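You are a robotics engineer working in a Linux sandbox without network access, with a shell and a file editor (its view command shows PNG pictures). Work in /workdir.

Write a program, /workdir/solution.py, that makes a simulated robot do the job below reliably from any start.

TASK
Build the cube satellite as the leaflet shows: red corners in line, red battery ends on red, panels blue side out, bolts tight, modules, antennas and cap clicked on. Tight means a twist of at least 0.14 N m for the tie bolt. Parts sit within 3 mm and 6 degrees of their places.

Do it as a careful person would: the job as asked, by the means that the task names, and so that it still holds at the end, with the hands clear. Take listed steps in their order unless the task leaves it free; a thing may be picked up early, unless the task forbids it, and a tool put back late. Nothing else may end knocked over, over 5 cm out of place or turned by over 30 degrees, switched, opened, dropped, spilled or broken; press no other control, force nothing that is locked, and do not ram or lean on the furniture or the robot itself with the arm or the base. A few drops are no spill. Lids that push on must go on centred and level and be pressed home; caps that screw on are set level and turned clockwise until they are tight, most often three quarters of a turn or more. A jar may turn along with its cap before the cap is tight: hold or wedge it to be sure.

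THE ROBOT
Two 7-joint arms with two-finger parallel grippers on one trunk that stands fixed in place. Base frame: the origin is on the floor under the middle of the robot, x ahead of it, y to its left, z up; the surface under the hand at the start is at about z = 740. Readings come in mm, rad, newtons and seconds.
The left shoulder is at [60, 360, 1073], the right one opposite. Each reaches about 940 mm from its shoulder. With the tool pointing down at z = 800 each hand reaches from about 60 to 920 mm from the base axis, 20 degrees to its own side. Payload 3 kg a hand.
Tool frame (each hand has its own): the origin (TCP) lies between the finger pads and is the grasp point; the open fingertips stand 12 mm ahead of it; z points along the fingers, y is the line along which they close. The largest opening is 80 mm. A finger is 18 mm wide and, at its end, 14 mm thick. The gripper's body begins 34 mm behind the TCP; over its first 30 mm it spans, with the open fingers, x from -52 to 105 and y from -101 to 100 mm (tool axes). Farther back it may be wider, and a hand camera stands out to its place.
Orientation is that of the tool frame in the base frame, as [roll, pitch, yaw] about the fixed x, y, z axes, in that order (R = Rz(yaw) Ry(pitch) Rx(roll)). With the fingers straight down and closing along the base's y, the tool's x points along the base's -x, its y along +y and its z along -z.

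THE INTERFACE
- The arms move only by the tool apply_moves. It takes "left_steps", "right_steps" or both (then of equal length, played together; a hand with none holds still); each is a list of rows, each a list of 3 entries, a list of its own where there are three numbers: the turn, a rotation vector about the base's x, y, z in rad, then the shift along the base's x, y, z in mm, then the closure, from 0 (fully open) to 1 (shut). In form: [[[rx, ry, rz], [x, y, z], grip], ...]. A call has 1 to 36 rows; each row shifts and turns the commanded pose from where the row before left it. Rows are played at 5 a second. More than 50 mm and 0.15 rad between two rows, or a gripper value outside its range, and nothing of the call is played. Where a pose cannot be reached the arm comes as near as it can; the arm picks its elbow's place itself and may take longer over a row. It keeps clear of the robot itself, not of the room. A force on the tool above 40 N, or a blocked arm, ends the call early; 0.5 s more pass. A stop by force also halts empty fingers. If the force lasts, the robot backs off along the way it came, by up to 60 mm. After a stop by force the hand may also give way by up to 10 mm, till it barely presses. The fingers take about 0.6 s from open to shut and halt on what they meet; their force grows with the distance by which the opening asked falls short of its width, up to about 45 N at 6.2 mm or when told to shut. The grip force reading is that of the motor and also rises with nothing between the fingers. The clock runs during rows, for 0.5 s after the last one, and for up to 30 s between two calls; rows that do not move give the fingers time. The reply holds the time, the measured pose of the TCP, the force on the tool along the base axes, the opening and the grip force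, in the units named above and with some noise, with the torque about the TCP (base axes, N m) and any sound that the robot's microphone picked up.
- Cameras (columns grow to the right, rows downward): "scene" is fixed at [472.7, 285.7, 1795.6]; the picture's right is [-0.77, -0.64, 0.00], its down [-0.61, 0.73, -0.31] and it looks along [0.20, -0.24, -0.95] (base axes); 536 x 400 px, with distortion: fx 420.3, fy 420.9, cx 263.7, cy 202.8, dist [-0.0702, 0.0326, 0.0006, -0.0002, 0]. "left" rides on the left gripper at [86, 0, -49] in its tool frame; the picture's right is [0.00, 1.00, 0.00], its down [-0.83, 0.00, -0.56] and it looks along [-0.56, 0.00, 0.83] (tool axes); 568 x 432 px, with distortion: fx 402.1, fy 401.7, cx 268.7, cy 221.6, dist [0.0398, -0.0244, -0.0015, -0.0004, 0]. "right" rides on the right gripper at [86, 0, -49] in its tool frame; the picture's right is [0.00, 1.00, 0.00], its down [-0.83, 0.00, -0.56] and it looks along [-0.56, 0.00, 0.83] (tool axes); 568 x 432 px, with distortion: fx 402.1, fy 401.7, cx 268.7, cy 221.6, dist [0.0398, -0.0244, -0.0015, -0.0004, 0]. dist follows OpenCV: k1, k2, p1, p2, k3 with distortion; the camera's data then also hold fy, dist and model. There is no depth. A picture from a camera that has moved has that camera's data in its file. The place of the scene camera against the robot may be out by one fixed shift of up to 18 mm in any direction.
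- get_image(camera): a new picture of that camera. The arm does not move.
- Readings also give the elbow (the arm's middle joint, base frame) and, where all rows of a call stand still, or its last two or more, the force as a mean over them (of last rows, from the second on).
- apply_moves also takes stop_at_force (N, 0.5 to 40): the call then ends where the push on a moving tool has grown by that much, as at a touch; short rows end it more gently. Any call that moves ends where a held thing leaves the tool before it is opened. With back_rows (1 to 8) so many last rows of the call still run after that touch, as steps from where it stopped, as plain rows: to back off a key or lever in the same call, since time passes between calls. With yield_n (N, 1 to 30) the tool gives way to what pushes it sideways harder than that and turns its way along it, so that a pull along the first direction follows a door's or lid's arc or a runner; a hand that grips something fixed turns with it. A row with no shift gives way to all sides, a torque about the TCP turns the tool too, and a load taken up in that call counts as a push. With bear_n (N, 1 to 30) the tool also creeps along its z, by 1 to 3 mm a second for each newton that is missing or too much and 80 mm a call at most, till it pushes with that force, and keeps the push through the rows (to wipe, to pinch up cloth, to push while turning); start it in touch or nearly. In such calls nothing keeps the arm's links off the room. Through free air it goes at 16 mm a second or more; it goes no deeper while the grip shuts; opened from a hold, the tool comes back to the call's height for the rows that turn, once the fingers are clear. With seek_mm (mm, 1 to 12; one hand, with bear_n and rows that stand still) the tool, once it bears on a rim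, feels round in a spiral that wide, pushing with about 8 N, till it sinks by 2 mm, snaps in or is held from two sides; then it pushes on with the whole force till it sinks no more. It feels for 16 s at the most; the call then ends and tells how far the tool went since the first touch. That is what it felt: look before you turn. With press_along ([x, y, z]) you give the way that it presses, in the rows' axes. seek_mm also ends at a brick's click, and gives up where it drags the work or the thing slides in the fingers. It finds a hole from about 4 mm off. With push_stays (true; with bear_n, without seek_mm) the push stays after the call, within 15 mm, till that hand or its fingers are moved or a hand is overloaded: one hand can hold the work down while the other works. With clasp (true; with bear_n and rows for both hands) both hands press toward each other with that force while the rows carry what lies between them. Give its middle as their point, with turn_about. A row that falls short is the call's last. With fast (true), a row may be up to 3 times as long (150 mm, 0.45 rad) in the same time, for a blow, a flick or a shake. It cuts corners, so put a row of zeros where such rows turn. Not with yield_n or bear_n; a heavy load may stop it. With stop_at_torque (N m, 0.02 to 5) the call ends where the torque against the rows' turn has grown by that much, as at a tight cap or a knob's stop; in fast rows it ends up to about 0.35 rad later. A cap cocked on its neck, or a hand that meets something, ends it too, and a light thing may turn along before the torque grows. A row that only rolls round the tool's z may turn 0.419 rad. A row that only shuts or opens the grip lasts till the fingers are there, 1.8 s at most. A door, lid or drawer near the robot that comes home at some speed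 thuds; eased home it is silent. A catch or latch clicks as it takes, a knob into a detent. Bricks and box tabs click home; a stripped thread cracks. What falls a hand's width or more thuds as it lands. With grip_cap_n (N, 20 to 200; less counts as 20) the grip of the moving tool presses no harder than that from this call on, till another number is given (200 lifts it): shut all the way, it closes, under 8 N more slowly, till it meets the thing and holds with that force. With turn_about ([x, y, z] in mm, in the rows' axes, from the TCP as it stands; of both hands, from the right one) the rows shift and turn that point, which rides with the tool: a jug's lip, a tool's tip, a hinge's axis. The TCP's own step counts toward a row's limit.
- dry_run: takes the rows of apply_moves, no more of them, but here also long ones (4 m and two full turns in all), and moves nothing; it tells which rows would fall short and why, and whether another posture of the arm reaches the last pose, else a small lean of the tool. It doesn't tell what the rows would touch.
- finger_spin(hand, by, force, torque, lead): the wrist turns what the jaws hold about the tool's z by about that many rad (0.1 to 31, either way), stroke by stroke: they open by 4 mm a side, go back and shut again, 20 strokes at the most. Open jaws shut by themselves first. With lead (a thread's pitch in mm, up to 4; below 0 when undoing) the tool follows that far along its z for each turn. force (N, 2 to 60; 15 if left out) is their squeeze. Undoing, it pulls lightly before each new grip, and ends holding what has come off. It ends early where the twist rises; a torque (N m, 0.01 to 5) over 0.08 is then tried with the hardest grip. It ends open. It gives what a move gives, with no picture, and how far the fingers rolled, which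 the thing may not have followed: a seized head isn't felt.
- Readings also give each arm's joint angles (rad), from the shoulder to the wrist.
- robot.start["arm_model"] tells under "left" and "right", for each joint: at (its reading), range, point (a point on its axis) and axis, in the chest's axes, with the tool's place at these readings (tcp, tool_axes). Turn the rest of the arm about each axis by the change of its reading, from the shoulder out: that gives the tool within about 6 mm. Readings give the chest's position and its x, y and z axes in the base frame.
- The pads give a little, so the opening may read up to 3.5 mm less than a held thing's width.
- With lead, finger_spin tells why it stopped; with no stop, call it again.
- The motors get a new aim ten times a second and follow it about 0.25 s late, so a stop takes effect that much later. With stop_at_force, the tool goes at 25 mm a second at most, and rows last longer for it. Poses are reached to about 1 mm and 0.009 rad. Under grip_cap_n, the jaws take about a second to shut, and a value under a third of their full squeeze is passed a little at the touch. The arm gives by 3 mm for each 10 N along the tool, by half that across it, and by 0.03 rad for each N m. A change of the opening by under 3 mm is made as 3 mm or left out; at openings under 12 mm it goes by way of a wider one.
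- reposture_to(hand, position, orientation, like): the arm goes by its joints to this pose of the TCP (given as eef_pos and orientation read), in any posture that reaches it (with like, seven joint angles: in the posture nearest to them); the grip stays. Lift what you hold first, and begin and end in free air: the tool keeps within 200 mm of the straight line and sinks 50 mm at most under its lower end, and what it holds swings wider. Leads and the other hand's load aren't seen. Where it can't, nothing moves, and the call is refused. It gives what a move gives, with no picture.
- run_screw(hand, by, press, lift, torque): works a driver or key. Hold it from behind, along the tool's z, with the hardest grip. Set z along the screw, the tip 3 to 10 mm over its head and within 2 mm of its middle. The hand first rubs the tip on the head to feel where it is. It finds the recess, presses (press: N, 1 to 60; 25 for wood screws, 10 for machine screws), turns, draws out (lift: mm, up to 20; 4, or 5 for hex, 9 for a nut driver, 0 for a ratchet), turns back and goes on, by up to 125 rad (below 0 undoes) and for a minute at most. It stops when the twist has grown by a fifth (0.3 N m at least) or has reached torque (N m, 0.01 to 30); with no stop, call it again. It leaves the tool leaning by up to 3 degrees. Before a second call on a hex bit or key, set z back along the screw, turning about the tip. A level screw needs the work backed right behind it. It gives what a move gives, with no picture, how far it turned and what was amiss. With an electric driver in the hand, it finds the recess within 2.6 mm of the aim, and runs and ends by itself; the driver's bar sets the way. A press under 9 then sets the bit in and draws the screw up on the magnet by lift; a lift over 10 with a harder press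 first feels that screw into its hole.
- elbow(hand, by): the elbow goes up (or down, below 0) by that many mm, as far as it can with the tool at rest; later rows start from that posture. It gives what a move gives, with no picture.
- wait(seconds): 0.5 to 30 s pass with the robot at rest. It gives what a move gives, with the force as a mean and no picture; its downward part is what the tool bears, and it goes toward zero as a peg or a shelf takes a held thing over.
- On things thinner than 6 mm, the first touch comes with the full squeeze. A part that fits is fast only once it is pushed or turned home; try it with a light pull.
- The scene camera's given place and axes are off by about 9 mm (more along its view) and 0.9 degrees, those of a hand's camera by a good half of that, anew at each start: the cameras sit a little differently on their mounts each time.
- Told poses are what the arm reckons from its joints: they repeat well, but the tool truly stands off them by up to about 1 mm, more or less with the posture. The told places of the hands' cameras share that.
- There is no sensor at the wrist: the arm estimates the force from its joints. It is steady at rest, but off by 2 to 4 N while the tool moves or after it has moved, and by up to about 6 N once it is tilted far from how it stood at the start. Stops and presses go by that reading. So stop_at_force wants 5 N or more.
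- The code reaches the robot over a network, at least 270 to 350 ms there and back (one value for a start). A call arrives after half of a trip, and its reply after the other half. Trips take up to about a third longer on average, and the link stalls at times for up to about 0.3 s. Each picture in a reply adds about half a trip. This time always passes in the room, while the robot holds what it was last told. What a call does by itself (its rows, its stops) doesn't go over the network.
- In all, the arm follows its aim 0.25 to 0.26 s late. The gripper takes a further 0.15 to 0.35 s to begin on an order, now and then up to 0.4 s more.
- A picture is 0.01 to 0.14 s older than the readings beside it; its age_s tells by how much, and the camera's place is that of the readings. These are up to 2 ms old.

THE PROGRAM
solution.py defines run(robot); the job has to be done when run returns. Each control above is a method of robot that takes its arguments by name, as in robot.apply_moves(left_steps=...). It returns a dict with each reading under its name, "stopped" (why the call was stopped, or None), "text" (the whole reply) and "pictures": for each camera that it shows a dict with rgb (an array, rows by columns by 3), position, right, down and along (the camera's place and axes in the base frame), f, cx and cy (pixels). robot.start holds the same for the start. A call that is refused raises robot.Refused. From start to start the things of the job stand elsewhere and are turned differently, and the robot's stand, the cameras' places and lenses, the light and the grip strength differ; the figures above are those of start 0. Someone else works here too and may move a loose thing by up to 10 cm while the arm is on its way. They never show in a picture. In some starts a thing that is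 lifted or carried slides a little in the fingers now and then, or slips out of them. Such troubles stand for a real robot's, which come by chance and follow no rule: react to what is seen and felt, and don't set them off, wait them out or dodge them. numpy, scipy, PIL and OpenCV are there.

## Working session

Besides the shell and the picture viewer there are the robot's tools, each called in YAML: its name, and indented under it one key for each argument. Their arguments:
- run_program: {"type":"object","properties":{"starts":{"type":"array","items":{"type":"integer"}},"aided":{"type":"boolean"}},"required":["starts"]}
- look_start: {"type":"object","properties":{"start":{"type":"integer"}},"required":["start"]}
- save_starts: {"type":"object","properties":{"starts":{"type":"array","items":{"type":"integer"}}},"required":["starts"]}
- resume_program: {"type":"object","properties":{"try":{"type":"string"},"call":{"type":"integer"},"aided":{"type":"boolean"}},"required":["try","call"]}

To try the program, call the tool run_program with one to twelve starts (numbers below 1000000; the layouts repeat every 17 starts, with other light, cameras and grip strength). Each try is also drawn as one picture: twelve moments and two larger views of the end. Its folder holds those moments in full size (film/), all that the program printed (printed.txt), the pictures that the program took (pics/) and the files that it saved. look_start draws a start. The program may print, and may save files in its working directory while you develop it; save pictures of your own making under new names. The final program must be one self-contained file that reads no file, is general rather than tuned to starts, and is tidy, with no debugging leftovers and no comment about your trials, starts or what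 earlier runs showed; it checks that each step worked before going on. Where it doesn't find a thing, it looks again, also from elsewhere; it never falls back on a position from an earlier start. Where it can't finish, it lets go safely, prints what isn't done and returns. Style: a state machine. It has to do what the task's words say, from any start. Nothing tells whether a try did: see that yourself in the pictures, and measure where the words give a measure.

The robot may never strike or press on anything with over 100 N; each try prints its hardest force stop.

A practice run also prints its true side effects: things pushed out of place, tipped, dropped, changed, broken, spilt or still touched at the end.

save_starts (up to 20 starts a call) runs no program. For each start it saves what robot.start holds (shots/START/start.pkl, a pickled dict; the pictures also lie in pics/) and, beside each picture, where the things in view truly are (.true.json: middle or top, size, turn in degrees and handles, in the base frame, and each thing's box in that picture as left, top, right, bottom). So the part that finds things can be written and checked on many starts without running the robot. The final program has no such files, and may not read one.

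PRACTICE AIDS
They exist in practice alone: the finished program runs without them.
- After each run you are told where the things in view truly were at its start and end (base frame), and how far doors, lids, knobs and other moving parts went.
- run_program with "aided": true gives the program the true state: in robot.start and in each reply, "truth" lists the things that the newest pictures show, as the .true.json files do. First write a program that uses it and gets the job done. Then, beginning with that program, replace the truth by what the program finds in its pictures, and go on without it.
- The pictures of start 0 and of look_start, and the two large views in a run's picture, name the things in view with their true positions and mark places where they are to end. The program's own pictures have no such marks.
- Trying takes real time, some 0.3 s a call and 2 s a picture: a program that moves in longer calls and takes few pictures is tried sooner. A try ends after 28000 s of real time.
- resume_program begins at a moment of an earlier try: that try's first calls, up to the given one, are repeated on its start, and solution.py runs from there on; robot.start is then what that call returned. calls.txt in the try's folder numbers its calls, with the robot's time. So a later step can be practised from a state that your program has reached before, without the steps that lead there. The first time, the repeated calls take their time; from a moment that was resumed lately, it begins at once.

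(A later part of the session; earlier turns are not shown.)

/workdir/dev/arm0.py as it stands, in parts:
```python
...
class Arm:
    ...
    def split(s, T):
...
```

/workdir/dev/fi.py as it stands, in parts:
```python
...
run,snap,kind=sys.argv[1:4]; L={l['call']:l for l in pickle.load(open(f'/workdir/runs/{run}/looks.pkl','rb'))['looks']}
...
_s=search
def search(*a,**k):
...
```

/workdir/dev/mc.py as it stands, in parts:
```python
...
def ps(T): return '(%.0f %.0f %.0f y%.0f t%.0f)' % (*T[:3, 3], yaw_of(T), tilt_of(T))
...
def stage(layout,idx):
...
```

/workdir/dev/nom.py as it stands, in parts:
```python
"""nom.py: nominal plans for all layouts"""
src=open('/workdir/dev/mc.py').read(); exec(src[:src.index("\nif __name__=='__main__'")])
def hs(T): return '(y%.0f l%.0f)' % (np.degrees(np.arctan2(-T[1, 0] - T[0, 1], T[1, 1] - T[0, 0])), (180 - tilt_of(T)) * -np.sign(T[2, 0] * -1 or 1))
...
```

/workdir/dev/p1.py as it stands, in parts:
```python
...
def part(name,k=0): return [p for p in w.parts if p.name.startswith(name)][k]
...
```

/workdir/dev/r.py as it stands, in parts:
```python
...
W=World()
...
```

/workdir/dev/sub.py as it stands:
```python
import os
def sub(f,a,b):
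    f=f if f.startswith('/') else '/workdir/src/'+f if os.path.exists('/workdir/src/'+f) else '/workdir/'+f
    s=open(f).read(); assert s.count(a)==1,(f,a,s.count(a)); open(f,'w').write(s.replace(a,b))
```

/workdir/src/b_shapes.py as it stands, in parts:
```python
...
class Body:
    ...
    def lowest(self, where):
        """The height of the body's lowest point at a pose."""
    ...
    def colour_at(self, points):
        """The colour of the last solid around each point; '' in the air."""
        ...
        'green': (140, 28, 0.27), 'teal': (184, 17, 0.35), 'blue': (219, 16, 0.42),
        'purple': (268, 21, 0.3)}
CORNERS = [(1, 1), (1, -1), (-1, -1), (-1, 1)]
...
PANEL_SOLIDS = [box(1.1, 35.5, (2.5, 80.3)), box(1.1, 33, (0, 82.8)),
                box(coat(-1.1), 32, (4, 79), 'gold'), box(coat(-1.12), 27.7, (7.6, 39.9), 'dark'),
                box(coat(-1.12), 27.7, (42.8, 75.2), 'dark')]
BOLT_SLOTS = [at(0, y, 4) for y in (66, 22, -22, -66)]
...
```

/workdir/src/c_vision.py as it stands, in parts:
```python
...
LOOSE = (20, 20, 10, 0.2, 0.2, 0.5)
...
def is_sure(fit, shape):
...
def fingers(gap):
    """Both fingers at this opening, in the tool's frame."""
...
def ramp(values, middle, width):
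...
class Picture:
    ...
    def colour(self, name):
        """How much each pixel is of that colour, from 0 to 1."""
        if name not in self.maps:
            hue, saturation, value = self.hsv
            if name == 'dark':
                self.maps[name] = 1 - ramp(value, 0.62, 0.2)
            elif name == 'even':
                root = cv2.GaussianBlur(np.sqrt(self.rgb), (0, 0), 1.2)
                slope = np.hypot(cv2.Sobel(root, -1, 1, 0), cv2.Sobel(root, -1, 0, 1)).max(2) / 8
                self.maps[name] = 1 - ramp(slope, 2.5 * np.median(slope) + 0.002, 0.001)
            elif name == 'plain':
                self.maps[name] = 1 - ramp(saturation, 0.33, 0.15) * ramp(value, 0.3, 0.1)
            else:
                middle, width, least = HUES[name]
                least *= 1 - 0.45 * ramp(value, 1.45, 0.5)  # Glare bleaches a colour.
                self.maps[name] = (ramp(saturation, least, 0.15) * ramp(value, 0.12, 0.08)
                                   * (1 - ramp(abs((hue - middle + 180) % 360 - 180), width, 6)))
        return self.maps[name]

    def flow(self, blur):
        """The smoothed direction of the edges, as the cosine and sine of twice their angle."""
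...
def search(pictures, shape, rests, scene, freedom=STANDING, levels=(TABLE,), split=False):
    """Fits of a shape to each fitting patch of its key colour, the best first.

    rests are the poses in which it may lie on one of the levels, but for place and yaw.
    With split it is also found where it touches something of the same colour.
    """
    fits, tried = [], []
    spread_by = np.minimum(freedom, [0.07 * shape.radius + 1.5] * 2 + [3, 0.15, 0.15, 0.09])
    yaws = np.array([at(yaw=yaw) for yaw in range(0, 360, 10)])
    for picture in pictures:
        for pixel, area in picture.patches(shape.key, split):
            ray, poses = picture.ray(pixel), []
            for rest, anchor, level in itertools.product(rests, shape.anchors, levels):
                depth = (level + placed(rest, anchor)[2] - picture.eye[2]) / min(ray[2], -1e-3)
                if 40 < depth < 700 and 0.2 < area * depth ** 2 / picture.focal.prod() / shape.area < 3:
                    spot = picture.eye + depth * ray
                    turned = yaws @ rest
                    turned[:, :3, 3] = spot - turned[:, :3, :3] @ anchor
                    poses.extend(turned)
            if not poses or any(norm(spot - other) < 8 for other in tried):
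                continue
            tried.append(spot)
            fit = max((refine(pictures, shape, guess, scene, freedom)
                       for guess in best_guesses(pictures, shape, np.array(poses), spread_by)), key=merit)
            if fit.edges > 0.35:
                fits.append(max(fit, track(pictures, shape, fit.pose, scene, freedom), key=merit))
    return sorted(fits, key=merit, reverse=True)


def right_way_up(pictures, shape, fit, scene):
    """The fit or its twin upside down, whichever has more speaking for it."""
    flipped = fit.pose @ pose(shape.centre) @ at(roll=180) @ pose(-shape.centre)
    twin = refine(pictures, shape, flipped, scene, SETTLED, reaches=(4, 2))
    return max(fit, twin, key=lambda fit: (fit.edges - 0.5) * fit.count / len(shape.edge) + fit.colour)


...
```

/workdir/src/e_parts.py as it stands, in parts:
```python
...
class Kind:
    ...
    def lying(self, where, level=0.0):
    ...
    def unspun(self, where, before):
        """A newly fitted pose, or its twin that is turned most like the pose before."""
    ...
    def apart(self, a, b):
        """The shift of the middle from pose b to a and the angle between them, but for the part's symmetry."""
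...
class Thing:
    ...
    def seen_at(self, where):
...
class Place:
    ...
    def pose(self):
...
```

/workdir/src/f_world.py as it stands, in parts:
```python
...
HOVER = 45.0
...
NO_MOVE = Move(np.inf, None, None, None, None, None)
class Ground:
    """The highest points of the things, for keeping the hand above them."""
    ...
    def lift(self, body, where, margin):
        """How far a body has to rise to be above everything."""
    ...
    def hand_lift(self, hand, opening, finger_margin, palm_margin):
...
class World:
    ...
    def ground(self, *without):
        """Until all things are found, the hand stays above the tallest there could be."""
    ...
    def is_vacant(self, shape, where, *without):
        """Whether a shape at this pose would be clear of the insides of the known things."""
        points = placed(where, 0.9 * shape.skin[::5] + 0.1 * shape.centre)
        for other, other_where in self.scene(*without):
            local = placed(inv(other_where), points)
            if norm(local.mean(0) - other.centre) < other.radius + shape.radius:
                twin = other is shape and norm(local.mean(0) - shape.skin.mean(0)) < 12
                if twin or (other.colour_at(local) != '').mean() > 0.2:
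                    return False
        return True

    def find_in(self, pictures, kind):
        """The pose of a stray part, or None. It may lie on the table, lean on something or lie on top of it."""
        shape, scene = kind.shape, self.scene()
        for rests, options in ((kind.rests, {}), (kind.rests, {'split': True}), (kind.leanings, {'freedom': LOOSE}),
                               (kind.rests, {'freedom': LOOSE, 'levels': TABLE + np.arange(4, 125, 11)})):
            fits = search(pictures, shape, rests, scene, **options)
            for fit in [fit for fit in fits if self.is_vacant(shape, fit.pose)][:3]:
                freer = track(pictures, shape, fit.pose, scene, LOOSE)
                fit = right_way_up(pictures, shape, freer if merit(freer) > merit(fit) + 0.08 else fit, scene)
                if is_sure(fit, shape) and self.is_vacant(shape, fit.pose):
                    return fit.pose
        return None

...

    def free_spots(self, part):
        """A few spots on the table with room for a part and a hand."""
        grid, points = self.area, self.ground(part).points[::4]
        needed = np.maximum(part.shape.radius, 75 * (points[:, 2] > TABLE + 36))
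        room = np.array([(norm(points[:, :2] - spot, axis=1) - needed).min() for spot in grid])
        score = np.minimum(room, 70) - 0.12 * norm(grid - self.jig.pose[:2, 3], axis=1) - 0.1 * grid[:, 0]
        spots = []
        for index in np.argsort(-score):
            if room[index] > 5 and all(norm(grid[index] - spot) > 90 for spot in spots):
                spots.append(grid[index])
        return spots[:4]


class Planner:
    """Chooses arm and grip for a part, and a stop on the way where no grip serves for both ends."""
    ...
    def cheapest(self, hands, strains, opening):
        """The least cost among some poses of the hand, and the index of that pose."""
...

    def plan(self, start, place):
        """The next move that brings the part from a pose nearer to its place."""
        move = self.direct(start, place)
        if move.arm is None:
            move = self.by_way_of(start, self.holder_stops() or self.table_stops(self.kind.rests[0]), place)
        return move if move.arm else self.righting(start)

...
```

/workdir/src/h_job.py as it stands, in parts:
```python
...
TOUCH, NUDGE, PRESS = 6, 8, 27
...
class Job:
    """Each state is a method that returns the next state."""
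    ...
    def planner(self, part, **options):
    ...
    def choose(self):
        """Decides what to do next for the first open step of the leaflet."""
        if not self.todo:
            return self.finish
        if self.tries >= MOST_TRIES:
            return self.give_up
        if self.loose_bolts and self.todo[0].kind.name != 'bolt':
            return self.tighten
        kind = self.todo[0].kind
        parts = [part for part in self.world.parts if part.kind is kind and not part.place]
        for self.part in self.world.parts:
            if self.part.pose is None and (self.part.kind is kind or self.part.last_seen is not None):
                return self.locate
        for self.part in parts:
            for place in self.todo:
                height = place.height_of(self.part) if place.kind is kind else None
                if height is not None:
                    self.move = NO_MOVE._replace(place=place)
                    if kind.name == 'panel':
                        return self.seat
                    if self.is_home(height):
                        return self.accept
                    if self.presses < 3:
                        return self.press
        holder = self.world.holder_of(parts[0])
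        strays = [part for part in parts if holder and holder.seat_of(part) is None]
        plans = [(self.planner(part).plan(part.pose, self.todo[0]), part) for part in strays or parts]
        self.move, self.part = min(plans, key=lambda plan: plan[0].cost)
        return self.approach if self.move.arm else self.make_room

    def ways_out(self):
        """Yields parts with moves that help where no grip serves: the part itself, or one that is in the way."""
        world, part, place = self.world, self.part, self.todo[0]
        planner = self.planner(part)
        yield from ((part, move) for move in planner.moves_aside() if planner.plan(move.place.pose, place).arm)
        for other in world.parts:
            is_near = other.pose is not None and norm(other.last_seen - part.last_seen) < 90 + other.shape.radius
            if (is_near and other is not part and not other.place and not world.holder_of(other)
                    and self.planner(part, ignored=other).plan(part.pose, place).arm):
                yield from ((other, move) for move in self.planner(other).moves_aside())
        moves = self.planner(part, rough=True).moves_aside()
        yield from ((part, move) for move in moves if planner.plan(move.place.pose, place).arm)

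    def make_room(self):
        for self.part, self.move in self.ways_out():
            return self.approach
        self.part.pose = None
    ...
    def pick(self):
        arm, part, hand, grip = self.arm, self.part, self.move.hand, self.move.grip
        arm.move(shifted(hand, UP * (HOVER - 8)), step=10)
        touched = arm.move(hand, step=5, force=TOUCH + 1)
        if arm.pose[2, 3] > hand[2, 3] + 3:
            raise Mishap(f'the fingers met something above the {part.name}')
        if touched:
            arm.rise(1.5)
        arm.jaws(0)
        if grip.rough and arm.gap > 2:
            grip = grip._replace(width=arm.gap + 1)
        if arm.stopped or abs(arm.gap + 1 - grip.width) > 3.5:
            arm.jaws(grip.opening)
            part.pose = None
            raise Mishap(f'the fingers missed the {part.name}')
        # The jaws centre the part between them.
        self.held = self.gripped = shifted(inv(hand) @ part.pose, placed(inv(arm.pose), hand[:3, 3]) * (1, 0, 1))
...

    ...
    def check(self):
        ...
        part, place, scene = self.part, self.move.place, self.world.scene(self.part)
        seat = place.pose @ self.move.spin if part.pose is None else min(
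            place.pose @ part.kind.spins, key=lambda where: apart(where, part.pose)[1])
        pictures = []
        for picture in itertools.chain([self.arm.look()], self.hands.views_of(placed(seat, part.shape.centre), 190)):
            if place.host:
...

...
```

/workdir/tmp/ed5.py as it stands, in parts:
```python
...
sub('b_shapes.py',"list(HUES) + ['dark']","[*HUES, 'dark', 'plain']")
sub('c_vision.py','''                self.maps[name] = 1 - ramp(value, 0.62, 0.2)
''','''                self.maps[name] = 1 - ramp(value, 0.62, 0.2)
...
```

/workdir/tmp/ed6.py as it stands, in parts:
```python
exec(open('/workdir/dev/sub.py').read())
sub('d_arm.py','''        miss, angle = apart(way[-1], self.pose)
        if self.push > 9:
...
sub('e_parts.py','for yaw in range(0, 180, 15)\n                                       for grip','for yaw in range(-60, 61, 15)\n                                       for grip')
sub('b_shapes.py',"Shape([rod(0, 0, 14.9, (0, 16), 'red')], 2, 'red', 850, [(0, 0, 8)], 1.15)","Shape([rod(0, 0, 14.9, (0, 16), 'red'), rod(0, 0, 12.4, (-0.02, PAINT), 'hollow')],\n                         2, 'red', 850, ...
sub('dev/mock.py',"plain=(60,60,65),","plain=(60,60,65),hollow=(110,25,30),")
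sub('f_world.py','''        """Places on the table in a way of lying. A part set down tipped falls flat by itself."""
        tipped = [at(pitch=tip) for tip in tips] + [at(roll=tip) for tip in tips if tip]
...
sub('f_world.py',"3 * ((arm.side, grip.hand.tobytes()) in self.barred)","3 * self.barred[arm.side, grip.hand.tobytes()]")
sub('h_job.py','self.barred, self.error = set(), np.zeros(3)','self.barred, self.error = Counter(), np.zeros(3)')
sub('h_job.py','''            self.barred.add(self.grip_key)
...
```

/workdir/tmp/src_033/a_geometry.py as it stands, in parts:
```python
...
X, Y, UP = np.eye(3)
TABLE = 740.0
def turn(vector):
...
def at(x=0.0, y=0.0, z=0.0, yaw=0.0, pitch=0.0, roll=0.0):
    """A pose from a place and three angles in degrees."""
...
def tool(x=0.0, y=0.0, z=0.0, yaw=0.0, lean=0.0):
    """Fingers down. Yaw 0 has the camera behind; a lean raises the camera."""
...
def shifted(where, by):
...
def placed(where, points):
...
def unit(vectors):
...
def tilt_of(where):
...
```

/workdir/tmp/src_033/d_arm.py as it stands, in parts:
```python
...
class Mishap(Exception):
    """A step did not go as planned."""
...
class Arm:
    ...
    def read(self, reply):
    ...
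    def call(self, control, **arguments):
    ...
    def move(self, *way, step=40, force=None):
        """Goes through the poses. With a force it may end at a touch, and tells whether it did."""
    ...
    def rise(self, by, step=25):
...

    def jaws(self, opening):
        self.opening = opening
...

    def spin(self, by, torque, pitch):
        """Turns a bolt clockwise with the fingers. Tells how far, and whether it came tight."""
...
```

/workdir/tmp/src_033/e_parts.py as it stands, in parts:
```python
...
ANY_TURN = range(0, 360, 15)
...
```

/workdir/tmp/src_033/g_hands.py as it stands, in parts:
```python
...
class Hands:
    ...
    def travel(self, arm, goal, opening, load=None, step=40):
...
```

```bash
cd /workdir; python3 - <<'E'
exec(open('/workdir/dev/sub.py').read())
sub('b_shapes.py',"""        'purple': (268, 21, 0.3)}""","""        'navy': (232, 22, 0.25), 'purple': (268, 21, 0.3)}""")
sub('b_shapes.py',"(7.6, 39.9), 'dark')","(7.6, 39.9), 'navy')")
sub('b_shapes.py',"(42.8, 75.2), 'dark')","(42.8, 75.2), 'navy')")
sub('c_vision.py',"""                                   * (1 - ramp(abs((hue - middle + 180) % 360 - 180), width, 6)))
""","""                                   * (1 - ramp(abs((hue - middle + 180) % 360 - 180), width, 6)))
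                if name == 'navy':
                    self.maps[name] = np.maximum(self.maps[name], self.colour('dark'))
""")
sub('c_vision.py',"@ at(roll=180) @ pose(-shape.centre)","@ at(pitch=180) @ pose(-shape.centre)")
sub('c_vision.py',"            if fit.edges > 0.35:\n","            if fit.edges > 0.35 and fit.count > 0.1 * len(shape.edge):\n")
sub('f_world.py',"""((kind.rests, {}), (kind.rests, {'split': True}), (kind.leanings, {'freedom': LOOSE}),""","""((kind.rests, {}), (kind.leanings, {'freedom': LOOSE}), (kind.rests, {'split': True}),""")
E
python3 dev/fi.py 033_start106 242 panel 244 246 248 & python3 dev/fi.py 032_start29 340 panel 342 344 346 > tmp/o2; wait; cat tmp/o2
```

```text
search 21 23s
    [ 844.95 -160.2   741.15] yaw 58.2 tilt 90.1 e 0.82 c 0.50 n 192 False
    [696.87   6.38 741.  ] yaw 13.0 tilt 89.9 e 0.67 c 0.50 n 52 True
    [ 778.34 -179.43  741.21] yaw -161.4 tilt 90.0 e 0.48 c 0.87 n 641 False
    [ 872.92 -123.12  740.03] yaw 3.3 tilt 0.2 e 0.65 c 0.50 n 207 False
search 32 75s
    [ 776.78 -179.35  749.48] yaw 0.7 tilt 79.6 e 0.95 c 0.94 n 1020 True
    [ 776.78 -179.35  749.49] yaw 0.7 tilt 79.6 e 0.95 c 0.94 n 1020 True
    [ 776.77 -179.35  749.51] yaw 0.8 tilt 79.6 e 0.94 c 0.94 n 1020 True
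    [ 776.78 -179.35  749.5 ] yaw 0.7 tilt 79.6 e 0.94 c 0.94 n 1020 True
424
[ 776.78 -179.35  749.48] yaw 0.7 tilt 79.6 e 0.95 c 0.94 n 1020 [ 800.48 -212.46  757.  ] lowest 740.129957581412
search 35 29s
    [778.48  94.47 740.04] yaw 5.3 tilt 0.1 e 0.76 c 0.97 n 68 False
    [ 869.29 -126.16  739.9 ] yaw -179.8 tilt 0.1 e 0.97 c 0.50 n 39 False
    [ 819.25 -125.05  739.93] yaw 179.7 tilt 0.1 e 0.85 c 0.50 n 132 False
    [753.23  83.97 739.99] yaw 153.6 tilt 0.1 e 0.66 c 0.88 n 177 False
search 44 98s
    [ 867.19 -125.12  826.25] yaw 0.8 tilt 178.7 e 0.83 c 0.80 n 411 False
    [ 867.02 -121.49  735.69] yaw -177.0 tilt 5.5 e 0.97 c 0.50 n 60 False
    [ 818.88 -126.28  826.25] yaw 0.1 tilt 175.3 e 0.71 c 1.00 n 196 False
    [ 869.6  -126.22  822.33] yaw -178.1 tilt 177.0 e 0.92 c 0.50 n 71 False
search 104 80s
    [ 869.57 -126.38  739.91] yaw -179.8 tilt 0.2 e 1.00 c 0.50 n 39 False
    [ 869.32 -126.08  740.03] yaw -179.8 tilt 0.0 e 1.00 c 0.50 n 39 False
    [778.48  94.47 740.04] yaw 5.3 tilt 0.1 e 0.76 c 0.97 n 68 False
    [ 869.29 -126.16  739.9 ] yaw -179.8 tilt 0.1 e 0.97 c 0.50 n 39 False
search 42 40s
    [ 868.27 -123.55  743.37] yaw 0.9 tilt 1.3 e 0.83 c 0.80 n 401 False
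    [ 819.52 -123.43  744.22] yaw 0.1 tilt 1.2 e 0.82 c 0.82 n 458 False
    [ 868.27 -123.64  743.39] yaw 0.8 tilt 1.3 e 0.83 c 0.80 n 399 False
    [1046.93  -73.24  792.11] yaw 10.5 tilt 109.9 e 0.91 c 0.50 n 53 True
424
[777.34  93.68 747.53] yaw 6.0 tilt 3.0 e 0.65 c 0.97 n 112 [778.76  95.28 788.87] lowest 746.3334662561667
```

```bash
cd /workdir; python3 - <<'E'
import glob,re,os
exec(open('/workdir/dev/r.py').read())
print({p.name:len(p.shape.edge) for p in W.parts})
R={}
for f in sorted(glob.glob('runs/03[0-3]*/out.txt')):
    L=open(f).read().split('\n'); st=''; last=None
    for i,l in enumerate(L):
        m=re.match(r'([A-Z_]+) t',l)
        if m: st=m[1]
        m=re.search(r'\] track (.*?) \(.* e([\d.]+) c([\d.]+) n(\d+)',l)
        if m: last=m
        if st=='LOCATE' and l.startswith('  rests'): R.setdefault(last[1],[]).append((float(last[2]),float(last[3]),int(last[4])))
for k,v in R.items():
    v=np.array(v); print(k,len(v),'e',np.sort(v[:,0])[:6],'c',np.sort(v[:,1])[:4],'n',np.sort(v[:,2])[:5])
E
```

```text
{'yellow deck': 1212, 'green deck': 1038, 'blue deck': 1038, 'top plate': 512, 'orange module': 210, 'purple module': 210, 'cell': 144, 'panel': 424, 'bolt': 165, 'cap': 149, 'antenna': 188}
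orange module 50 e [0.7  0.75 0.75 0.77 0.78 0.78] c [0.54 0.58 0.66 0.7 ] n [239. 254. 257. 259. 269.]
green deck 3 e [0.86 0.9  0.93] c [0.87 0.89 0.89] n [1597. 1801. 1868.]
cell 14 e [0.84 0.87 0.9  0.9  0.9  0.91] c [0.91 0.92 0.93 0.93] n [285. 288. 293. 300. 300.]
purple module 35 e [0.72 0.78 0.79 0.79 0.8  0.81] c [0.83 0.85 0.87 0.87] n [311. 317. 322. 331. 335.]
cap 45 e [0.71 0.75 0.76 0.78 0.79 0.82] c [0.82 0.92 0.95 0.95] n [56. 58. 59. 60. 78.]
yellow deck 2 e [0.77 0.8 ] c [0.86 0.91] n [2117. 2274.]
blue deck 5 e [0.82 0.85 0.85 0.87 0.9 ] c [0.84 0.94 0.95 0.95] n [1631. 1827. 1839. 1842. 1898.]
antenna 25 e [0.68 0.69 0.69 0.69 0.7  0.71] c [0.54 0.54 0.6  0.64] n [370. 370. 373. 374. 374.]
panel 11 e [0.6  0.64 0.68 0.68 0.71 0.75] c [0.5 0.5 0.5 0.5] n [ 74.  78.  81.  89. 173.]
top plate 2 e [0.81 0.88] c [0.63 0.88] n [850. 978.]
```

```bash
cd /workdir; python3 - <<'E'
exec(open('/workdir/dev/sub.py').read())
sub('f_world.py',"""                if twin or (other.colour_at(local) != '').mean() > 0.2:
                    return False
        return True
""","""                inside += twin + (other.colour_at(local) != '').mean()
        return inside < 0.2
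""")
sub('f_world.py',"""        points = placed(where, 0.9 * shape.skin[::5] + 0.1 * shape.centre)
""","""        points, inside = placed(where, 0.9 * shape.skin[::5] + 0.1 * shape.centre), 0
""")
sub('f_world.py',"if is_sure(fit, shape) and self.is_vacant(shape, fit.pose):","if is_sure(fit, shape) and fit.count > 0.3 * len(shape.edge) and self.is_vacant(shape, fit.pose):")
sub('f_world.py','''    def plan(self, start, place):''','''    def can_pick(self, where):
        return any(np.isfinite(self.cheapest(hands, self.strain(arm, hands, HOVER), grip.opening)[0])
                   for arm in self.arms for grip, hands in zip(self.kind.grips, where @ self.all_hands))

    def fingers_on_part(self):
        """Arms with poses in which their shut fingers rest on the part, the easiest first."""
        shape, start = self.part.shape, self.part.pose
        alone, middle = Ground([(shape, start)]), placed(start, shape.centre)
        spots = [middle] + [0.6 * point + 0.4 * middle for point in placed(start, shape.skin[::len(shape.skin) // 6])]
        hands = [tool(*spot, yaw, lean) @ at(z=-12) for spot in spots for yaw in ANY_TURN for lean in (0, -15, 15, -30, 30)]
        hands = np.array([shifted(hand, UP * alone.lift(fingers(0), hand, 0)) for hand in hands])
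        options = [(strain + hand[2, 3] / 10, arm, hand) for arm in self.arms
                   for strain, hand in zip(self.strain(arm, hands, HOVER), hands) if np.isfinite(strain)]
        return [(arm, hand) for _, arm, hand in sorted(options, key=lambda option: option[0])
                if self.ground.hand_lift(hand, 0, 0.2, 6) < 0]

    def drags(self):
        """Yields arm, hand and a shift that drag the part to where it lies free and a grip gets at it."""
        shape, flat, touches = self.part.shape, self.kind.flat(self.part.pose), self.fingers_on_part()
        climb = self.ground.lift(shape, flat, 0) + 1
        for length, yaw in itertools.product((30, 50, 75, 105, 140, 180), ANY_TURN):
            way = np.linspace(0, length * at(yaw=yaw)[:3, 0], length // 12)[1:]
            end = shifted(flat, way[-1])
            if (self.world.is_on_table(placed(end, shape.centre)) and self.ground.lift(shape, end, 4) < 4.1
                    and all(self.ground.lift(shape, shifted(flat, by), 0) < climb for by in way) and self.can_pick(end)):
                for arm, hand in touches:
                    if np.isfinite(arm.strain(shifted(hand, way[-1]))) and all(
                            self.ground.hand_lift(shifted(hand, by), 0, 0.2, 8) < 0 for by in way):
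                        yield arm, hand, way[-1]

    def plan(self, start, place):''')
sub('f_world.py','''    def free_spots(self, part):''','''    def is_on_table(self, point):
        return norm(self.area - point[:2], axis=1).min() < 15

    def free_spots(self, part):''')
sub('h_job.py','''        plans = [(self.planner(part).plan(part.pose, self.todo[0]), part) for part in strays or parts]
        self.move, self.part = min(plans, key=lambda plan: plan[0].cost)
        return self.approach if self.move.arm else self.make_room
''','''        for some in filter(None, (strays, [part for part in parts if part not in strays])):
            plans = [(self.planner(part).plan(part.pose, self.todo[0]), part) for part in some]
            self.move, self.part = min(plans, key=lambda plan: plan[0].cost)
            if self.move.arm:
                return self.approach
        self.part = (strays or parts)[0]
        return self.make_room
''')
sub('h_job.py','''            return self.approach
        self.part.pose = None
        self.tries += 2
        raise Mishap(f'no grip takes the {self.part.name} to its place')
''','''            return self.approach
        return self.drag

    def drag(self):
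        """Draws a part that no grip gets at into the open, with the shut fingers resting on it."""
        arm, hand, shift = next(self.planner(self.part).drags(), [None] * 3)
        self.tries += 1
        if arm is None:
            self.part.pose = None
            self.tries += 2
            raise Mishap(f'no grip takes the {self.part.name} to its place')
        self.hands.travel(arm, shifted(hand, UP * 20), 0)
        self.part.pose, self.part.last_seen = None, self.part.last_seen + shift
        if arm.move(shifted(hand, -UP * 10), step=2.5, force=TOUCH):
            arm.wipe(shift, NUDGE)
        arm.rise(HOVER, step=10)
        return self.locate
''')
sub('d_arm.py','''    def jaws(self, opening):''','''    def wipe(self, shift, force):
        """Moves sideways while it bears down on what it touches."""
        rows = self.rows([shifted(self.aim, shift)], 6)
        self.call('apply_moves', **{f'{self.side}_steps': rows}, bear_n=force, press_along=[0, 0, -1])
        self.aim = self.pose

    def jaws(self, opening):''')
sub('h_job.py','''        arm.move(shifted(hand, UP * (HOVER - 8)), step=10)
        touched = arm.move(hand, step=5, force=TOUCH + 1)
        if arm.pose[2, 3] > hand[2, 3] + 3:
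            raise Mishap(f'the fingers met something above the {part.name}')
        if touched:
            arm.rise(1.5)
''','''        back = unit(UP - hand[2, 1] * hand[:3, 1])  # Upward, but square to the line on which the jaws close.
        arm.move(shifted(hand, back * (HOVER - 8)), step=10)
        touched = arm.move(shifted(hand, back * 3 * grip.thin), step=5, force=TOUCH + 1)
        if grip.thin and not touched:
            arm.move(shifted(hand, back * -5), step=1, force=TOUCH)
        if arm.pose[2, 3] > hand[2, 3] + 3:
            raise Mishap(f'the fingers met something above the {part.name}')
        if touched and not grip.thin:
            arm.rise(1.5)
''')
sub('h_job.py','''        seat = place.pose @ self.move.spin if part.pose is None else min(
            place.pose @ part.kind.spins, key=lambda where: apart(where, part.pose)[1])
''','''        seat = place.pose @ self.move.spin if part.pose is None else part.kind.unspun(place.pose, part.pose)
''')
E
cat dev/mc.py
```

```text
"""mc.py kind n [seed]: can the planner recover a part dropped along its way?"""
import os; os.environ['OMP_NUM_THREADS']=os.environ['OPENBLAS_NUM_THREADS']='1'
src=open('/workdir/dev/mock.py').read(); exec(src[:src.index("if __name__")]); P=lambda *a:0; NOW=dict(call=0)
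def ps(T): return '(%.0f %.0f %.0f y%.0f t%.0f)' % (*T[:3, 3], yaw_of(T), tilt_of(T))
IDX=dict(cell=1,cell2=2,orange=4,purple=6,cap=16,antenna=17,antenna2=18,yellow=0,green=3,blue=5,top=11,bolt=12)
_m={}
def stage(layout,idx):
    Mock.pic=lambda s,h:dict(rgb=np.ones((2,2,3)))
    m=Mock(layout,0,layout); w=m.w
    for t in w.things: t.seen_at(t.pose)
    w.mark_area()
    for pl in w.places[:idx]:
        p=next(q for q in w.parts if q.kind is pl.kind and not q.place); p.seen_at(pl.pose); p.place=pl
    pl=w.places[idx]; part=next(q for q in w.parts if q.kind is pl.kind and not q.place)
    return w,list(m.arms.values()),part,pl
def dropped(w,part,pl,rng):
    g=w.ground(part); a,b=part.last_seen,pl.pose[:3,3]
    while True:
        p=np.array([630,100,0]); c=(a+(p-a)*rng.uniform(0,1) if rng.random()<.7 else p+(b-p)*rng.uniform(0,.6))+np.r_[rng.normal(0,18,2),0]
        if part.shape.radius>45: c=a+(b-a)*rng.uniform(.2,.8)+np.r_[rng.normal(0,20,2),0]
        rests=part.kind.rests[1:] if part.name in('antenna','bolt') else part.kind.rests
        R=at(yaw=rng.uniform(0,360))@rests[rng.integers(len(rests))]; R=part.kind.lying(shifted(R,c-placed(R,part.shape.centre)),TABLE)
        d=turn(UP*rng.uniform(0,7))@X
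        for k in range(40):
            T=shifted(R,d*k)
            if g.lift(part.shape,T,.3)<.31 and w.is_vacant(part.shape,T,part) and T[0,3]>565: return T
def chain(w,arms,part,pl):
    log=[]; part0=part
    for k in range(6):
        part=part0; mv=Planner(w,arms,part,Counter()).plan(part.pose,pl); how=''
        if mv.arm is None:
            j=Job.__new__(Job); j.world=w; j.part=part; j.todo=[pl]; j.barred=Counter(); j.hands=type('H',(),dict(arms=arms))
            part,mv=next(j.ways_out(),(part,NO_MOVE)); how='aside '+('rough ' if mv.grip and mv.grip.rough else '')+('other ' if part is not part0 else '')
        if mv.arm is None: return False,log
        if mv.place is pl: return True,log
        part.seen_at(mv.place.pose@mv.spin)
        if not mv.place.host:
            rest=max(part.kind.rests+[r@s for r in part.kind.rests for s in part.kind.spins],key=lambda r:r[2,:3]@part.pose[2,:3]); u=part.pose[:3,:3]@rest[2,:3]
            part.seen_at(part.kind.lying(pose(part.pose[:3,3],turn(unit(np.cross(u,UP))*np.arccos(np.clip(u[2],-1,1)))@part.pose[:3,:3]),TABLE))
        log.append(how+ps(part.pose))
    return False,log
if __name__=='__main__':
    name,n=sys.argv[1],int(sys.argv[2]); rng=np.random.default_rng(int((sys.argv+[0])[3])); bad=0; ts=[]; steps=[]
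    for k in range(n):
        layout=k%17; w,arms,part,pl=stage(layout,IDX[name])
        if len(sys.argv)<5: part.seen_at(dropped(w,part,pl,rng))
        T=part.pose; t=time.time(); ok,log=chain(w,arms,part,pl); ts.append(time.time()-t); steps.append(len(log)); os.environ.get('V') and print('  ',ok,ps(T),log,'%.0fs'%ts[-1],flush=True)
        if not ok: bad+=1; print('  fail',layout,ps(T),placed(T,part.shape.centre).round(0),T[2,:3].round(1),log,flush=True)
    print(name,'failed',bad,'of',n,'time mean %.1f max %.1f'%(np.mean(ts),max(ts)),'steps',np.bincount(steps))
```

```bash
cd /workdir; cat > dev/mc2.py <<'E'
"""mc2.py panel|bolt n seed: recovery from settled poses in the clutter"""
src=open('/workdir/dev/mc.py').read(); exec(src[:src.rindex("if __name__")])
from scipy.optimize import minimize
def settle(w,part,T):
    g=w.ground(part); c=placed(T,part.shape.centre)
    def po(x):
        R=turn([x[0],x[1],0])@T[:3,:3]; Q=pose(c-R@part.shape.centre,R); Q=part.kind.lying(Q,TABLE); return shifted(Q,UP*g.lift(part.shape,Q,0))
    best=min((minimize(lambda x:placed(po(x),part.shape.centre)[2],x0,method='Nelder-Mead',options=dict(xatol=.004,fatol=.05,initial_simplex=x0+np.array([[0,0],[.15,0],[0,.15]]))) for x0 in np.array([[0,0],[.3,0],[-.3,0],[0,.3],[0,-.3]])),key=lambda r:r.fun)
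    return po(best.x)
def fall(w,part,pl,rng):
    a,b=part.last_seen,pl.pose[:3,3]
    while True:
        c=a+(b-a)*rng.uniform(.1,.9)+np.r_[rng.normal(0,35,2),0]
        R=at(yaw=rng.uniform(0,360))@part.kind.rests[rng.integers(1,len(part.kind.rests))]
        T=settle(w,part,shifted(R,c-placed(R,part.shape.centre))); z=placed(T,part.shape.centre)[2]
        if (part.shape.lowest(T)<TABLE+1 or z<765 or norm(c[:2]-(770,100))<25) and c[0]<890: return T
def chain(w,arms,part,pl,rng):
    log=[]; part0=part
    for k in range(7):
        part=part0; mv=Planner(w,arms,part,Counter()).plan(part.pose,pl); how=''
        if mv.arm is None:
            rest=[q for q in w.parts if q.kind is part.kind and q is not part and not q.place]
            for q,p in zip(rest,[p for p in w.places if p.kind is pl.kind and p is not pl and p not in [q.place for q in w.parts]]): q.seen_at(p.pose); q.place=p
            if rest: log.append('others'); continue
            j=Job.__new__(Job); j.world=w; j.part=part; j.todo=[pl]; j.barred=Counter(); j.hands=type('H',(),dict(arms=arms))
            part,mv=next(j.ways_out(),(part,NO_MOVE)); how='aside '+('rough ' if mv.grip and mv.grip.rough else '')+('other ' if part is not part0 else '')
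        if mv.arm is None:
            d=next(Planner(w,arms,part,Counter()).drags(),None)
            if d is None: return False,log
            part.seen_at(shifted(part.kind.flat(part.pose),d[2])); log.append('drag %s'%d[2][:2].round()); continue
        if mv.place is pl: return True,log+['final l%.0f>%.0f'%(180-tilt_of(mv.hand),180-tilt_of(pl.pose@mv.spin@inv(part.pose)@mv.hand))]
        part.seen_at(mv.place.pose@mv.spin)
        if not mv.place.host: part.seen_at(part.kind.flat(part.pose))
        log.append(how+('holder' if mv.place.host else ps(part.pose)))
    return False,log
name,n=sys.argv[1],int(sys.argv[2]); rng=np.random.default_rng(int(sys.argv[3])); bad=0
for k in range(n):
    w,arms,part,pl=stage(k%17,dict(panel=7,bolt=12)[name]+rng.integers(4)); part.seen_at(fall(w,part,pl,rng)); T=part.pose; t=time.time()
    ok,log=chain(w,arms,part,pl,rng); bad+=not ok
    print('ok  ' if ok else 'FAIL',w.places.index(pl),placed(T,part.shape.centre).round(0),'up',T[2,:3].round(2),'dir %.0f'%np.degrees(np.arctan2(T[1,2],T[0,2])),log,'%.0fs'%(time.time()-t),flush=True)
print('failed',bad,'of',n)
E
timeout 550 python3 dev/mc2.py panel 24 1 > tmp/o1 2>&1 & timeout 550 python3 dev/mc2.py bolt 24 1 > tmp/o2 2>&1; wait; cat tmp/o1 tmp/o2
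```

```text
FAIL 8 [828.  10. 753.] up [ 0.96  0.   -0.3 ] dir -68 ['others'] 1s
FAIL 10 [786. -20. 747.] up [-0.99  0.03 -0.12] dir -76 [] 2s
FAIL 8 [820. -80. 760.] up [ 0.93 -0.11  0.36] dir -108 ['others'] 1s
FAIL 8 [812. -16. 747.] up [ 0.99  0.06 -0.1 ] dir -122 ['others'] 2s
FAIL 8 [841.  -6. 747.] up [ 0.99 -0.17 -0.  ] dir 10 ['others'] 1s
ok   8 [ 825. -212.  770.] up [0.84 0.28 0.47] dir 38 ['others', 'aside (640 81 741 y-57 t90)', 'final l47>43'] 1s
FAIL 8 [814.  31. 782.] up [-0.41 -0.12 -0.9 ] dir -99 ['others'] 2s
FAIL 7 [837. -93. 777.] up [-0.66  0.69 -0.3 ] dir 90 ['others'] 1s
FAIL 10 [788. -63. 764.] up [ 0.9  -0.35 -0.27] dir 55 [] 1s
FAIL 8 [825.  10. 763.] up [ 0.79 -0.61  0.  ] dir 50 ['others'] 1s
FAIL 10 [751. 102. 846.] up [ 1.   -0.05  0.05] dir 142 ['drag [-99.  99.]', 'drag [21. 21.]', 'drag [26. 15.]', 'drag [30.  0.]', 'drag [30.  0.]', 'drag [30.  0.]', 'drag [30.  0.]'] 30s
FAIL 10 [795.  -4. 752.] up [-0.98  0.15 -0.15] dir -29 [] 1s
FAIL 10 [826. -73. 757.] up [-0.93 -0.   -0.38] dir 64 [] 1s
ok   9 [850. -68. 756.] up [-0.96 -0.23 -0.18] dir 37 ['others', 'aside (585 253 741 y38 t90)', 'final l40>50'] 0s
FAIL 8 [769. -77. 778.] up [ 0.4   0.   -0.92] dir -25 ['others'] 1s
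FAIL 10 [805.  18. 765.] up [ 0.73 -0.69 -0.  ] dir 16 [] 1s
ok   10 [819. -89. 761.] up [-1. -0.  0.] dir 46 ['aside (666 103 741 y-179 t90)', 'final l40>50'] 0s
ok   8 [ 834. -114.  780.] up [ 0.61  0.24 -0.76] dir -13 ['holder', 'final l36>36'] 0s
ok   10 [683.  21. 749.] up [-0.98 -0.22 -0.  ] dir 132 ['drag [-43.  25.]', 'final l40>50'] 2s
FAIL 7 [827. -82. 760.] up [-0.89 -0.44  0.07] dir -85 ['others'] 1s
ok   9 [768.  42. 782.] up [-0.02  0.01  1.  ] dir -116 ['others', 'drag [-140.    0.]', 'aside (577 285 741 y2 t90)', 'final l40>50'] 2s
FAIL 9 [753.  24. 776.] up [-0.52  0.84  0.15] dir 23 ['others'] 1s
FAIL 8 [ 819. -132.  761.] up [1. 0. 0.] dir 103 ['others'] 1s
FAIL 8 [833.  20. 769.] up [-0.62  0.78 -0.  ] dir -13 ['others'] 1s
failed 18 of 24
FAIL 13 [813.  -9. 746.] up [0.   1.   0.07] dir 22 ['others'] 1s
ok   14 [710. -31. 752.] up [0.   0.99 0.17] dir 94 ['others', 'drag [-70. 121.]', 'final l46>40'] 3s
FAIL 12 [779.  18. 752.] up [0.   0.98 0.17] dir 27 ['others'] 1s
FAIL 12 [742.   2. 746.] up [0.   1.   0.07] dir 10 ['others'] 3s
ok   13 [709. -26. 776.] up [ 0.    0.87 -0.49] dir 109 ['others', 'drag [-91.  52.]', 'final l46>40'] 3s
FAIL 13 [764. -37. 746.] up [-0.    1.    0.07] dir -45 ['others'] 2s
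FAIL 13 [861.  38. 746.] up [-0.    1.    0.07] dir -74 ['others'] 1s
ok   14 [671. -30. 746.] up [0.   1.   0.07] dir 141 ['final l46>40'] 0s
FAIL 15 [726. -28. 781.] up [ 0.    0.79 -0.61] dir 85 [] 2s
ok   15 [740.  -0. 746.] up [0.   1.   0.07] dir -161 ['aside rough (647 46 743 y-116 t86)', 'final l46>40'] 0s
FAIL 13 [707. -36. 748.] up [0.   0.99 0.11] dir -133 ['others'] 3s
FAIL 12 [807.  11. 756.] up [-0.    0.99 -0.12] dir -35 ['others'] 1s
FAIL 12 [771.  21. 753.] up [0.   0.99 0.15] dir 21 ['others'] 1s
FAIL 13 [810.   8. 746.] up [-0.    1.    0.07] dir -9 ['others'] 1s
FAIL 15 [ 754. -155.  777.] up [ 0.    0.86 -0.51] dir 55 [] 1s
ok   15 [759. -41. 773.] up [0.   0.83 0.56] dir -173 ['final l32>24'] 0s
ok   13 [731. -42. 778.] up [ 0.    0.84 -0.55] dir -176 ['others', 'drag [ 8. 29.]', 'final l46>40'] 2s
FAIL 13 [786.   7. 746.] up [0.   1.   0.07] dir 178 ['others'] 2s
FAIL 13 [792.  30. 759.] up [0.   0.99 0.14] dir 169 ['others'] 2s
FAIL 14 [751.  28. 753.] up [-0.  1.  0.] dir -32 ['others'] 2s
ok   12 [727.  -4. 746.] up [0.   1.   0.07] dir 141 ['others', 'drag [-43.  25.]', 'final l46>40'] 2s
FAIL 12 [767.  29. 760.] up [0.   0.99 0.13] dir 175 ['others'] 4s
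FAIL 14 [779. -44. 746.] up [0.   1.   0.07] dir 93 ['others'] 3s
ok   12 [776.  83. 866.] up [0.   0.94 0.35] dir 93 ['final l45>24'] 0s
failed 16 of 24
```

```bash
cd /workdir; python3 - <<'E'
exec(open('/workdir/dev/sub.py').read())
sub('dev/mc2.py',"c=a+(b-a)*rng.uniform(.1,.9)+np.r_[rng.normal(0,35,2),0]","c=np.array([630,rng.uniform(a[1],b[1]),0])+np.r_[rng.normal(0,35,2),0]; c[0]=max(c[0],570)")
E
timeout 550 python3 dev/mc2.py panel 30 1 > tmp/o1 2>&1 & timeout 550 python3 dev/mc2.py bolt 30 1 > tmp/o2 2>&1; wait; cat tmp/o1 tmp/o2 | cut -c1-230
```

```text
ok   8 [642.  39. 741.] up [1. 0. 0.] dir -68 ['final l47>43'] 0s
ok   10 [650.  58. 741.] up [-1.  0.  0.] dir 10 ['final l40>50'] 0s
FAIL 10 [604. -52. 753.] up [ 1. -0.  0.] dir -71 ['drag [19. 72.]', 'drag [ 8. 29.]', 'drag [-8. 29.]', 'drag [15. 26.]', 'drag [ 8. 29.]', 'drag [ 0. 30.]', 'drag [ 0. 30.]'] 30s
ok   7 [ 620. -115.  749.] up [-0.98 -0.01  0.18] dir 95 ['others', 'drag [-13. -48.]', 'aside (659 289 741 y-176 t90)', 'final l40>50'] 5s
ok   7 [675. -13. 745.] up [ 0.99 -0.11 -0.  ] dir 166 ['others', 'drag [-35.  35.]', 'final l47>43'] 3s
ok   7 [615.  30. 741.] up [1. 0. 0.] dir 169 ['final l47>43'] 0s
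ok   8 [ 591. -193.  741.] up [1. 0. 0.] dir 41 ['final l40>50'] 0s
FAIL 10 [ 612. -261.  741.] up [1. 0. 0.] dir -158 ['drag [26. 15.]', 'drag [21. 21.]', 'drag [ 0. 30.]', 'drag [ 0. 30.]', 'drag [-30.   0.]', 'drag [30.  0.]', 'drag [-30.   0.]'] 20s
ok   8 [606.  51. 741.] up [1. 0. 0.] dir 122 ['final l40>50'] 0s
ok   9 [631. -51. 753.] up [1. 0. 0.] dir 115 ['others', 'aside (636 237 741 y-20 t90)', 'final l47>43'] 1s
ok   7 [601. 114. 741.] up [1. 0. 0.] dir -111 ['others', 'aside (647 80 741 y-21 t90)', 'final l47>43'] 2s
FAIL 8 [662.  54. 747.] up [-0.99 -0.02 -0.13] dir 170 ['others', 'drag [-15.  26.]', 'drag [ 0. 30.]', 'drag [ 0. 30.]', 'drag [ 0. 30.]', 'drag [ 8. 29.]', 'drag [15. 26.]'] 27s
ok   9 [ 640. -157.  743.] up [-1.    0.02 -0.04] dir -59 ['final l45>43'] 0s
ok   10 [ 638. -121.  748.] up [-0.98  0.2  -0.  ] dir -13 ['drag [-25. -43.]', 'final l40>50'] 1s
ok   10 [620. -92. 753.] up [-1.  0.  0.] dir -148 ['final l47>43'] 0s
ok   10 [618. -55. 753.] up [-1.  0.  0.] dir -41 ['final l47>43'] 0s
ok   7 [ 637. -115.  750.] up [0.99 0.08 0.14] dir 120 ['final l39>43'] 0s
FAIL 8 [608.  45. 741.] up [-1.  0.  0.] dir 114 ['others', 'drag [30.  0.]', 'drag [-8. 29.]', 'drag [15. 26.]', 'drag [ 0. 30.]', 'drag [ 0. 30.]', 'drag [ 0. 30.]'] 21s
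ok   7 [639. -79. 753.] up [1. 0. 0.] dir -86 ['others', 'drag [  0. 105.]', 'aside (588 272 741 y-176 t90)', 'final l47>43'] 2s
ok   9 [ 625. -104.  751.] up [-0.98 -0.03 -0.21] dir -99 ['others', 'drag [-38. -65.]', 'final l40>50'] 1s
ok   9 [660. -52. 753.] up [1. 0. 0.] dir 112 ['others', 'aside (756 321 741 y22 t90)', 'final l47>43'] 1s
ok   8 [599. -97. 752.] up [-0.96  0.    0.27] dir 88 ['holder', 'holder', 'final l36>36'] 0s
ok   7 [ 635. -111.  750.] up [-0.98 -0.06 -0.17] dir -109 ['others', 'drag [ -0. -50.]', 'aside (656 82 741 y161 t90)', 'final l40>50'] 2s
ok   10 [605. -81. 753.] up [-1.  0.  0.] dir 164 ['final l47>43'] 0s
ok   7 [577.  17. 741.] up [1. 0. 0.] dir -19 ['final l47>43'] 0s
ok   9 [586. -84. 751.] up [-0.98 -0.19 -0.08] dir 113 ['final l44>43'] 0s
ok   9 [649. -36. 751.] up [-0.98 -0.05  0.2 ] dir -75 ['others', 'aside (557 240 741 y15 t90)', 'final l40>50'] 1s
ok   9 [619. -51. 753.] up [1. 0. 0.] dir 0 ['final l47>43'] 0s
ok   9 [615.   7. 741.] up [1. 0. 0.] dir 9 ['others', 'drag [29.  8.]', 'aside (588 284 741 y-171 t90)', 'final l47>43'] 2s
ok   7 [659. 116. 747.] up [ 0.99  0.1  -0.07] dir 125 ['others', 'aside (615 61 741 y-55 t90)', 'final l47>43'] 1s
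failed 4 of 30
FAIL 13 [642.   4. 746.] up [0.   1.   0.07] dir 22 ['others'] 3s
ok   14 [611. -34. 748.] up [0.   1.   0.04] dir 106 ['final l48>40'] 0s
ok   12 [649.  70. 751.] up [ 0.    1.   -0.03] dir -167 ['others', 'aside rough (642 228 743 y-77 t86)', 'final l46>40'] 1s
ok   12 [651.  11. 746.] up [0.   1.   0.07] dir 52 ['others', 'drag [  0. 180.]', 'final l46>40'] 4s
FAIL 15 [ 630. -105.  749.] up [0.   0.99 0.11] dir 90 [] 3s
ok   12 [570.  73. 746.] up [0.   1.   0.07] dir 106 ['final l46>40'] 0s
ok   15 [638. -55. 748.] up [0.   1.   0.04] dir 138 ['final l48>40'] 0s
FAIL 13 [701.  46. 753.] up [-0.  1. -0.] dir -72 ['others'] 3s
ok   14 [636. -44. 748.] up [0.   0.99 0.11] dir -140 ['final l44>40'] 0s
ok   14 [627. -55. 748.] up [0.   1.   0.04] dir 95 ['others', 'aside rough (653 256 743 y-85 t86)', 'final l46>40'] 0s
ok   14 [612.  30. 746.] up [0.   1.   0.07] dir 155 ['final l46>40'] 0s
ok   14 [601.  41. 746.] up [-0.    1.    0.07] dir -22 ['others', 'aside rough (608 239 743 y158 t86)', 'final l46>40'] 1s
ok   13 [662.  35. 746.] up [0.   1.   0.07] dir 80 ['others', 'drag [-72.  19.]', 'final l46>40'] 5s
ok   12 [632.  13. 746.] up [0.   1.   0.07] dir 171 ['final l46>40'] 0s
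ok   13 [614. -43. 752.] up [0.   0.99 0.16] dir -162 ['final l41>40'] 0s
ok   15 [639. 174. 746.] up [0.   1.   0.07] dir -129 ['final l46>40'] 0s
ok   15 [639.  41. 746.] up [0.   1.   0.07] dir -120 ['final l46>40'] 0s
ok   13 [626.  16. 746.] up [-0.    1.    0.07] dir -3 ['others', 'aside rough (587 257 743 y132 t86)', 'final l46>40'] 0s
ok   14 [588. -65. 753.] up [ 0.    1.   -0.05] dir -153 ['others', 'aside rough (682 278 743 y-108 t86)', 'final l46>40'] 0s
ok   15 [ 630. -111.  746.] up [0.   1.   0.07] dir 158 ['drag [-30.   0.]', 'final l46>40'] 1s
FAIL 14 [627. -69. 752.] up [0.   0.99 0.12] dir 59 ['others'] 1s
ok   12 [625. -28. 746.] up [0.   1.   0.07] dir 178 ['final l46>40'] 0s
FAIL 14 [660. -58. 748.] up [0.   0.99 0.11] dir -161 ['others'] 2s
ok   14 [ 643. -102.  748.] up [0.   1.   0.04] dir -97 ['others', 'aside rough (585 260 743 y128 t86)', 'final l46>40'] 0s
ok   12 [606.   5. 746.] up [0.   1.   0.07] dir -174 ['final l46>40'] 0s
ok   12 [631.  85. 746.] up [0.   1.   0.07] dir 61 ['others', 'drag [19. 72.]', 'final l46>40'] 3s
ok   13 [653.  28. 746.] up [0.   1.   0.07] dir 167 ['final l46>40'] 0s
FAIL 14 [652.  23. 746.] up [-0.    1.    0.07] dir -52 ['others'] 3s
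ok   12 [601. -12. 752.] up [ 0.    1.   -0.05] dir 117 ['others', 'aside rough (682 274 743 y-108 t86)', 'final l46>40'] 1s
ok   12 [616. 147. 746.] up [0.   1.   0.07] dir -178 ['final l46>40'] 0s
failed 6 of 30
```

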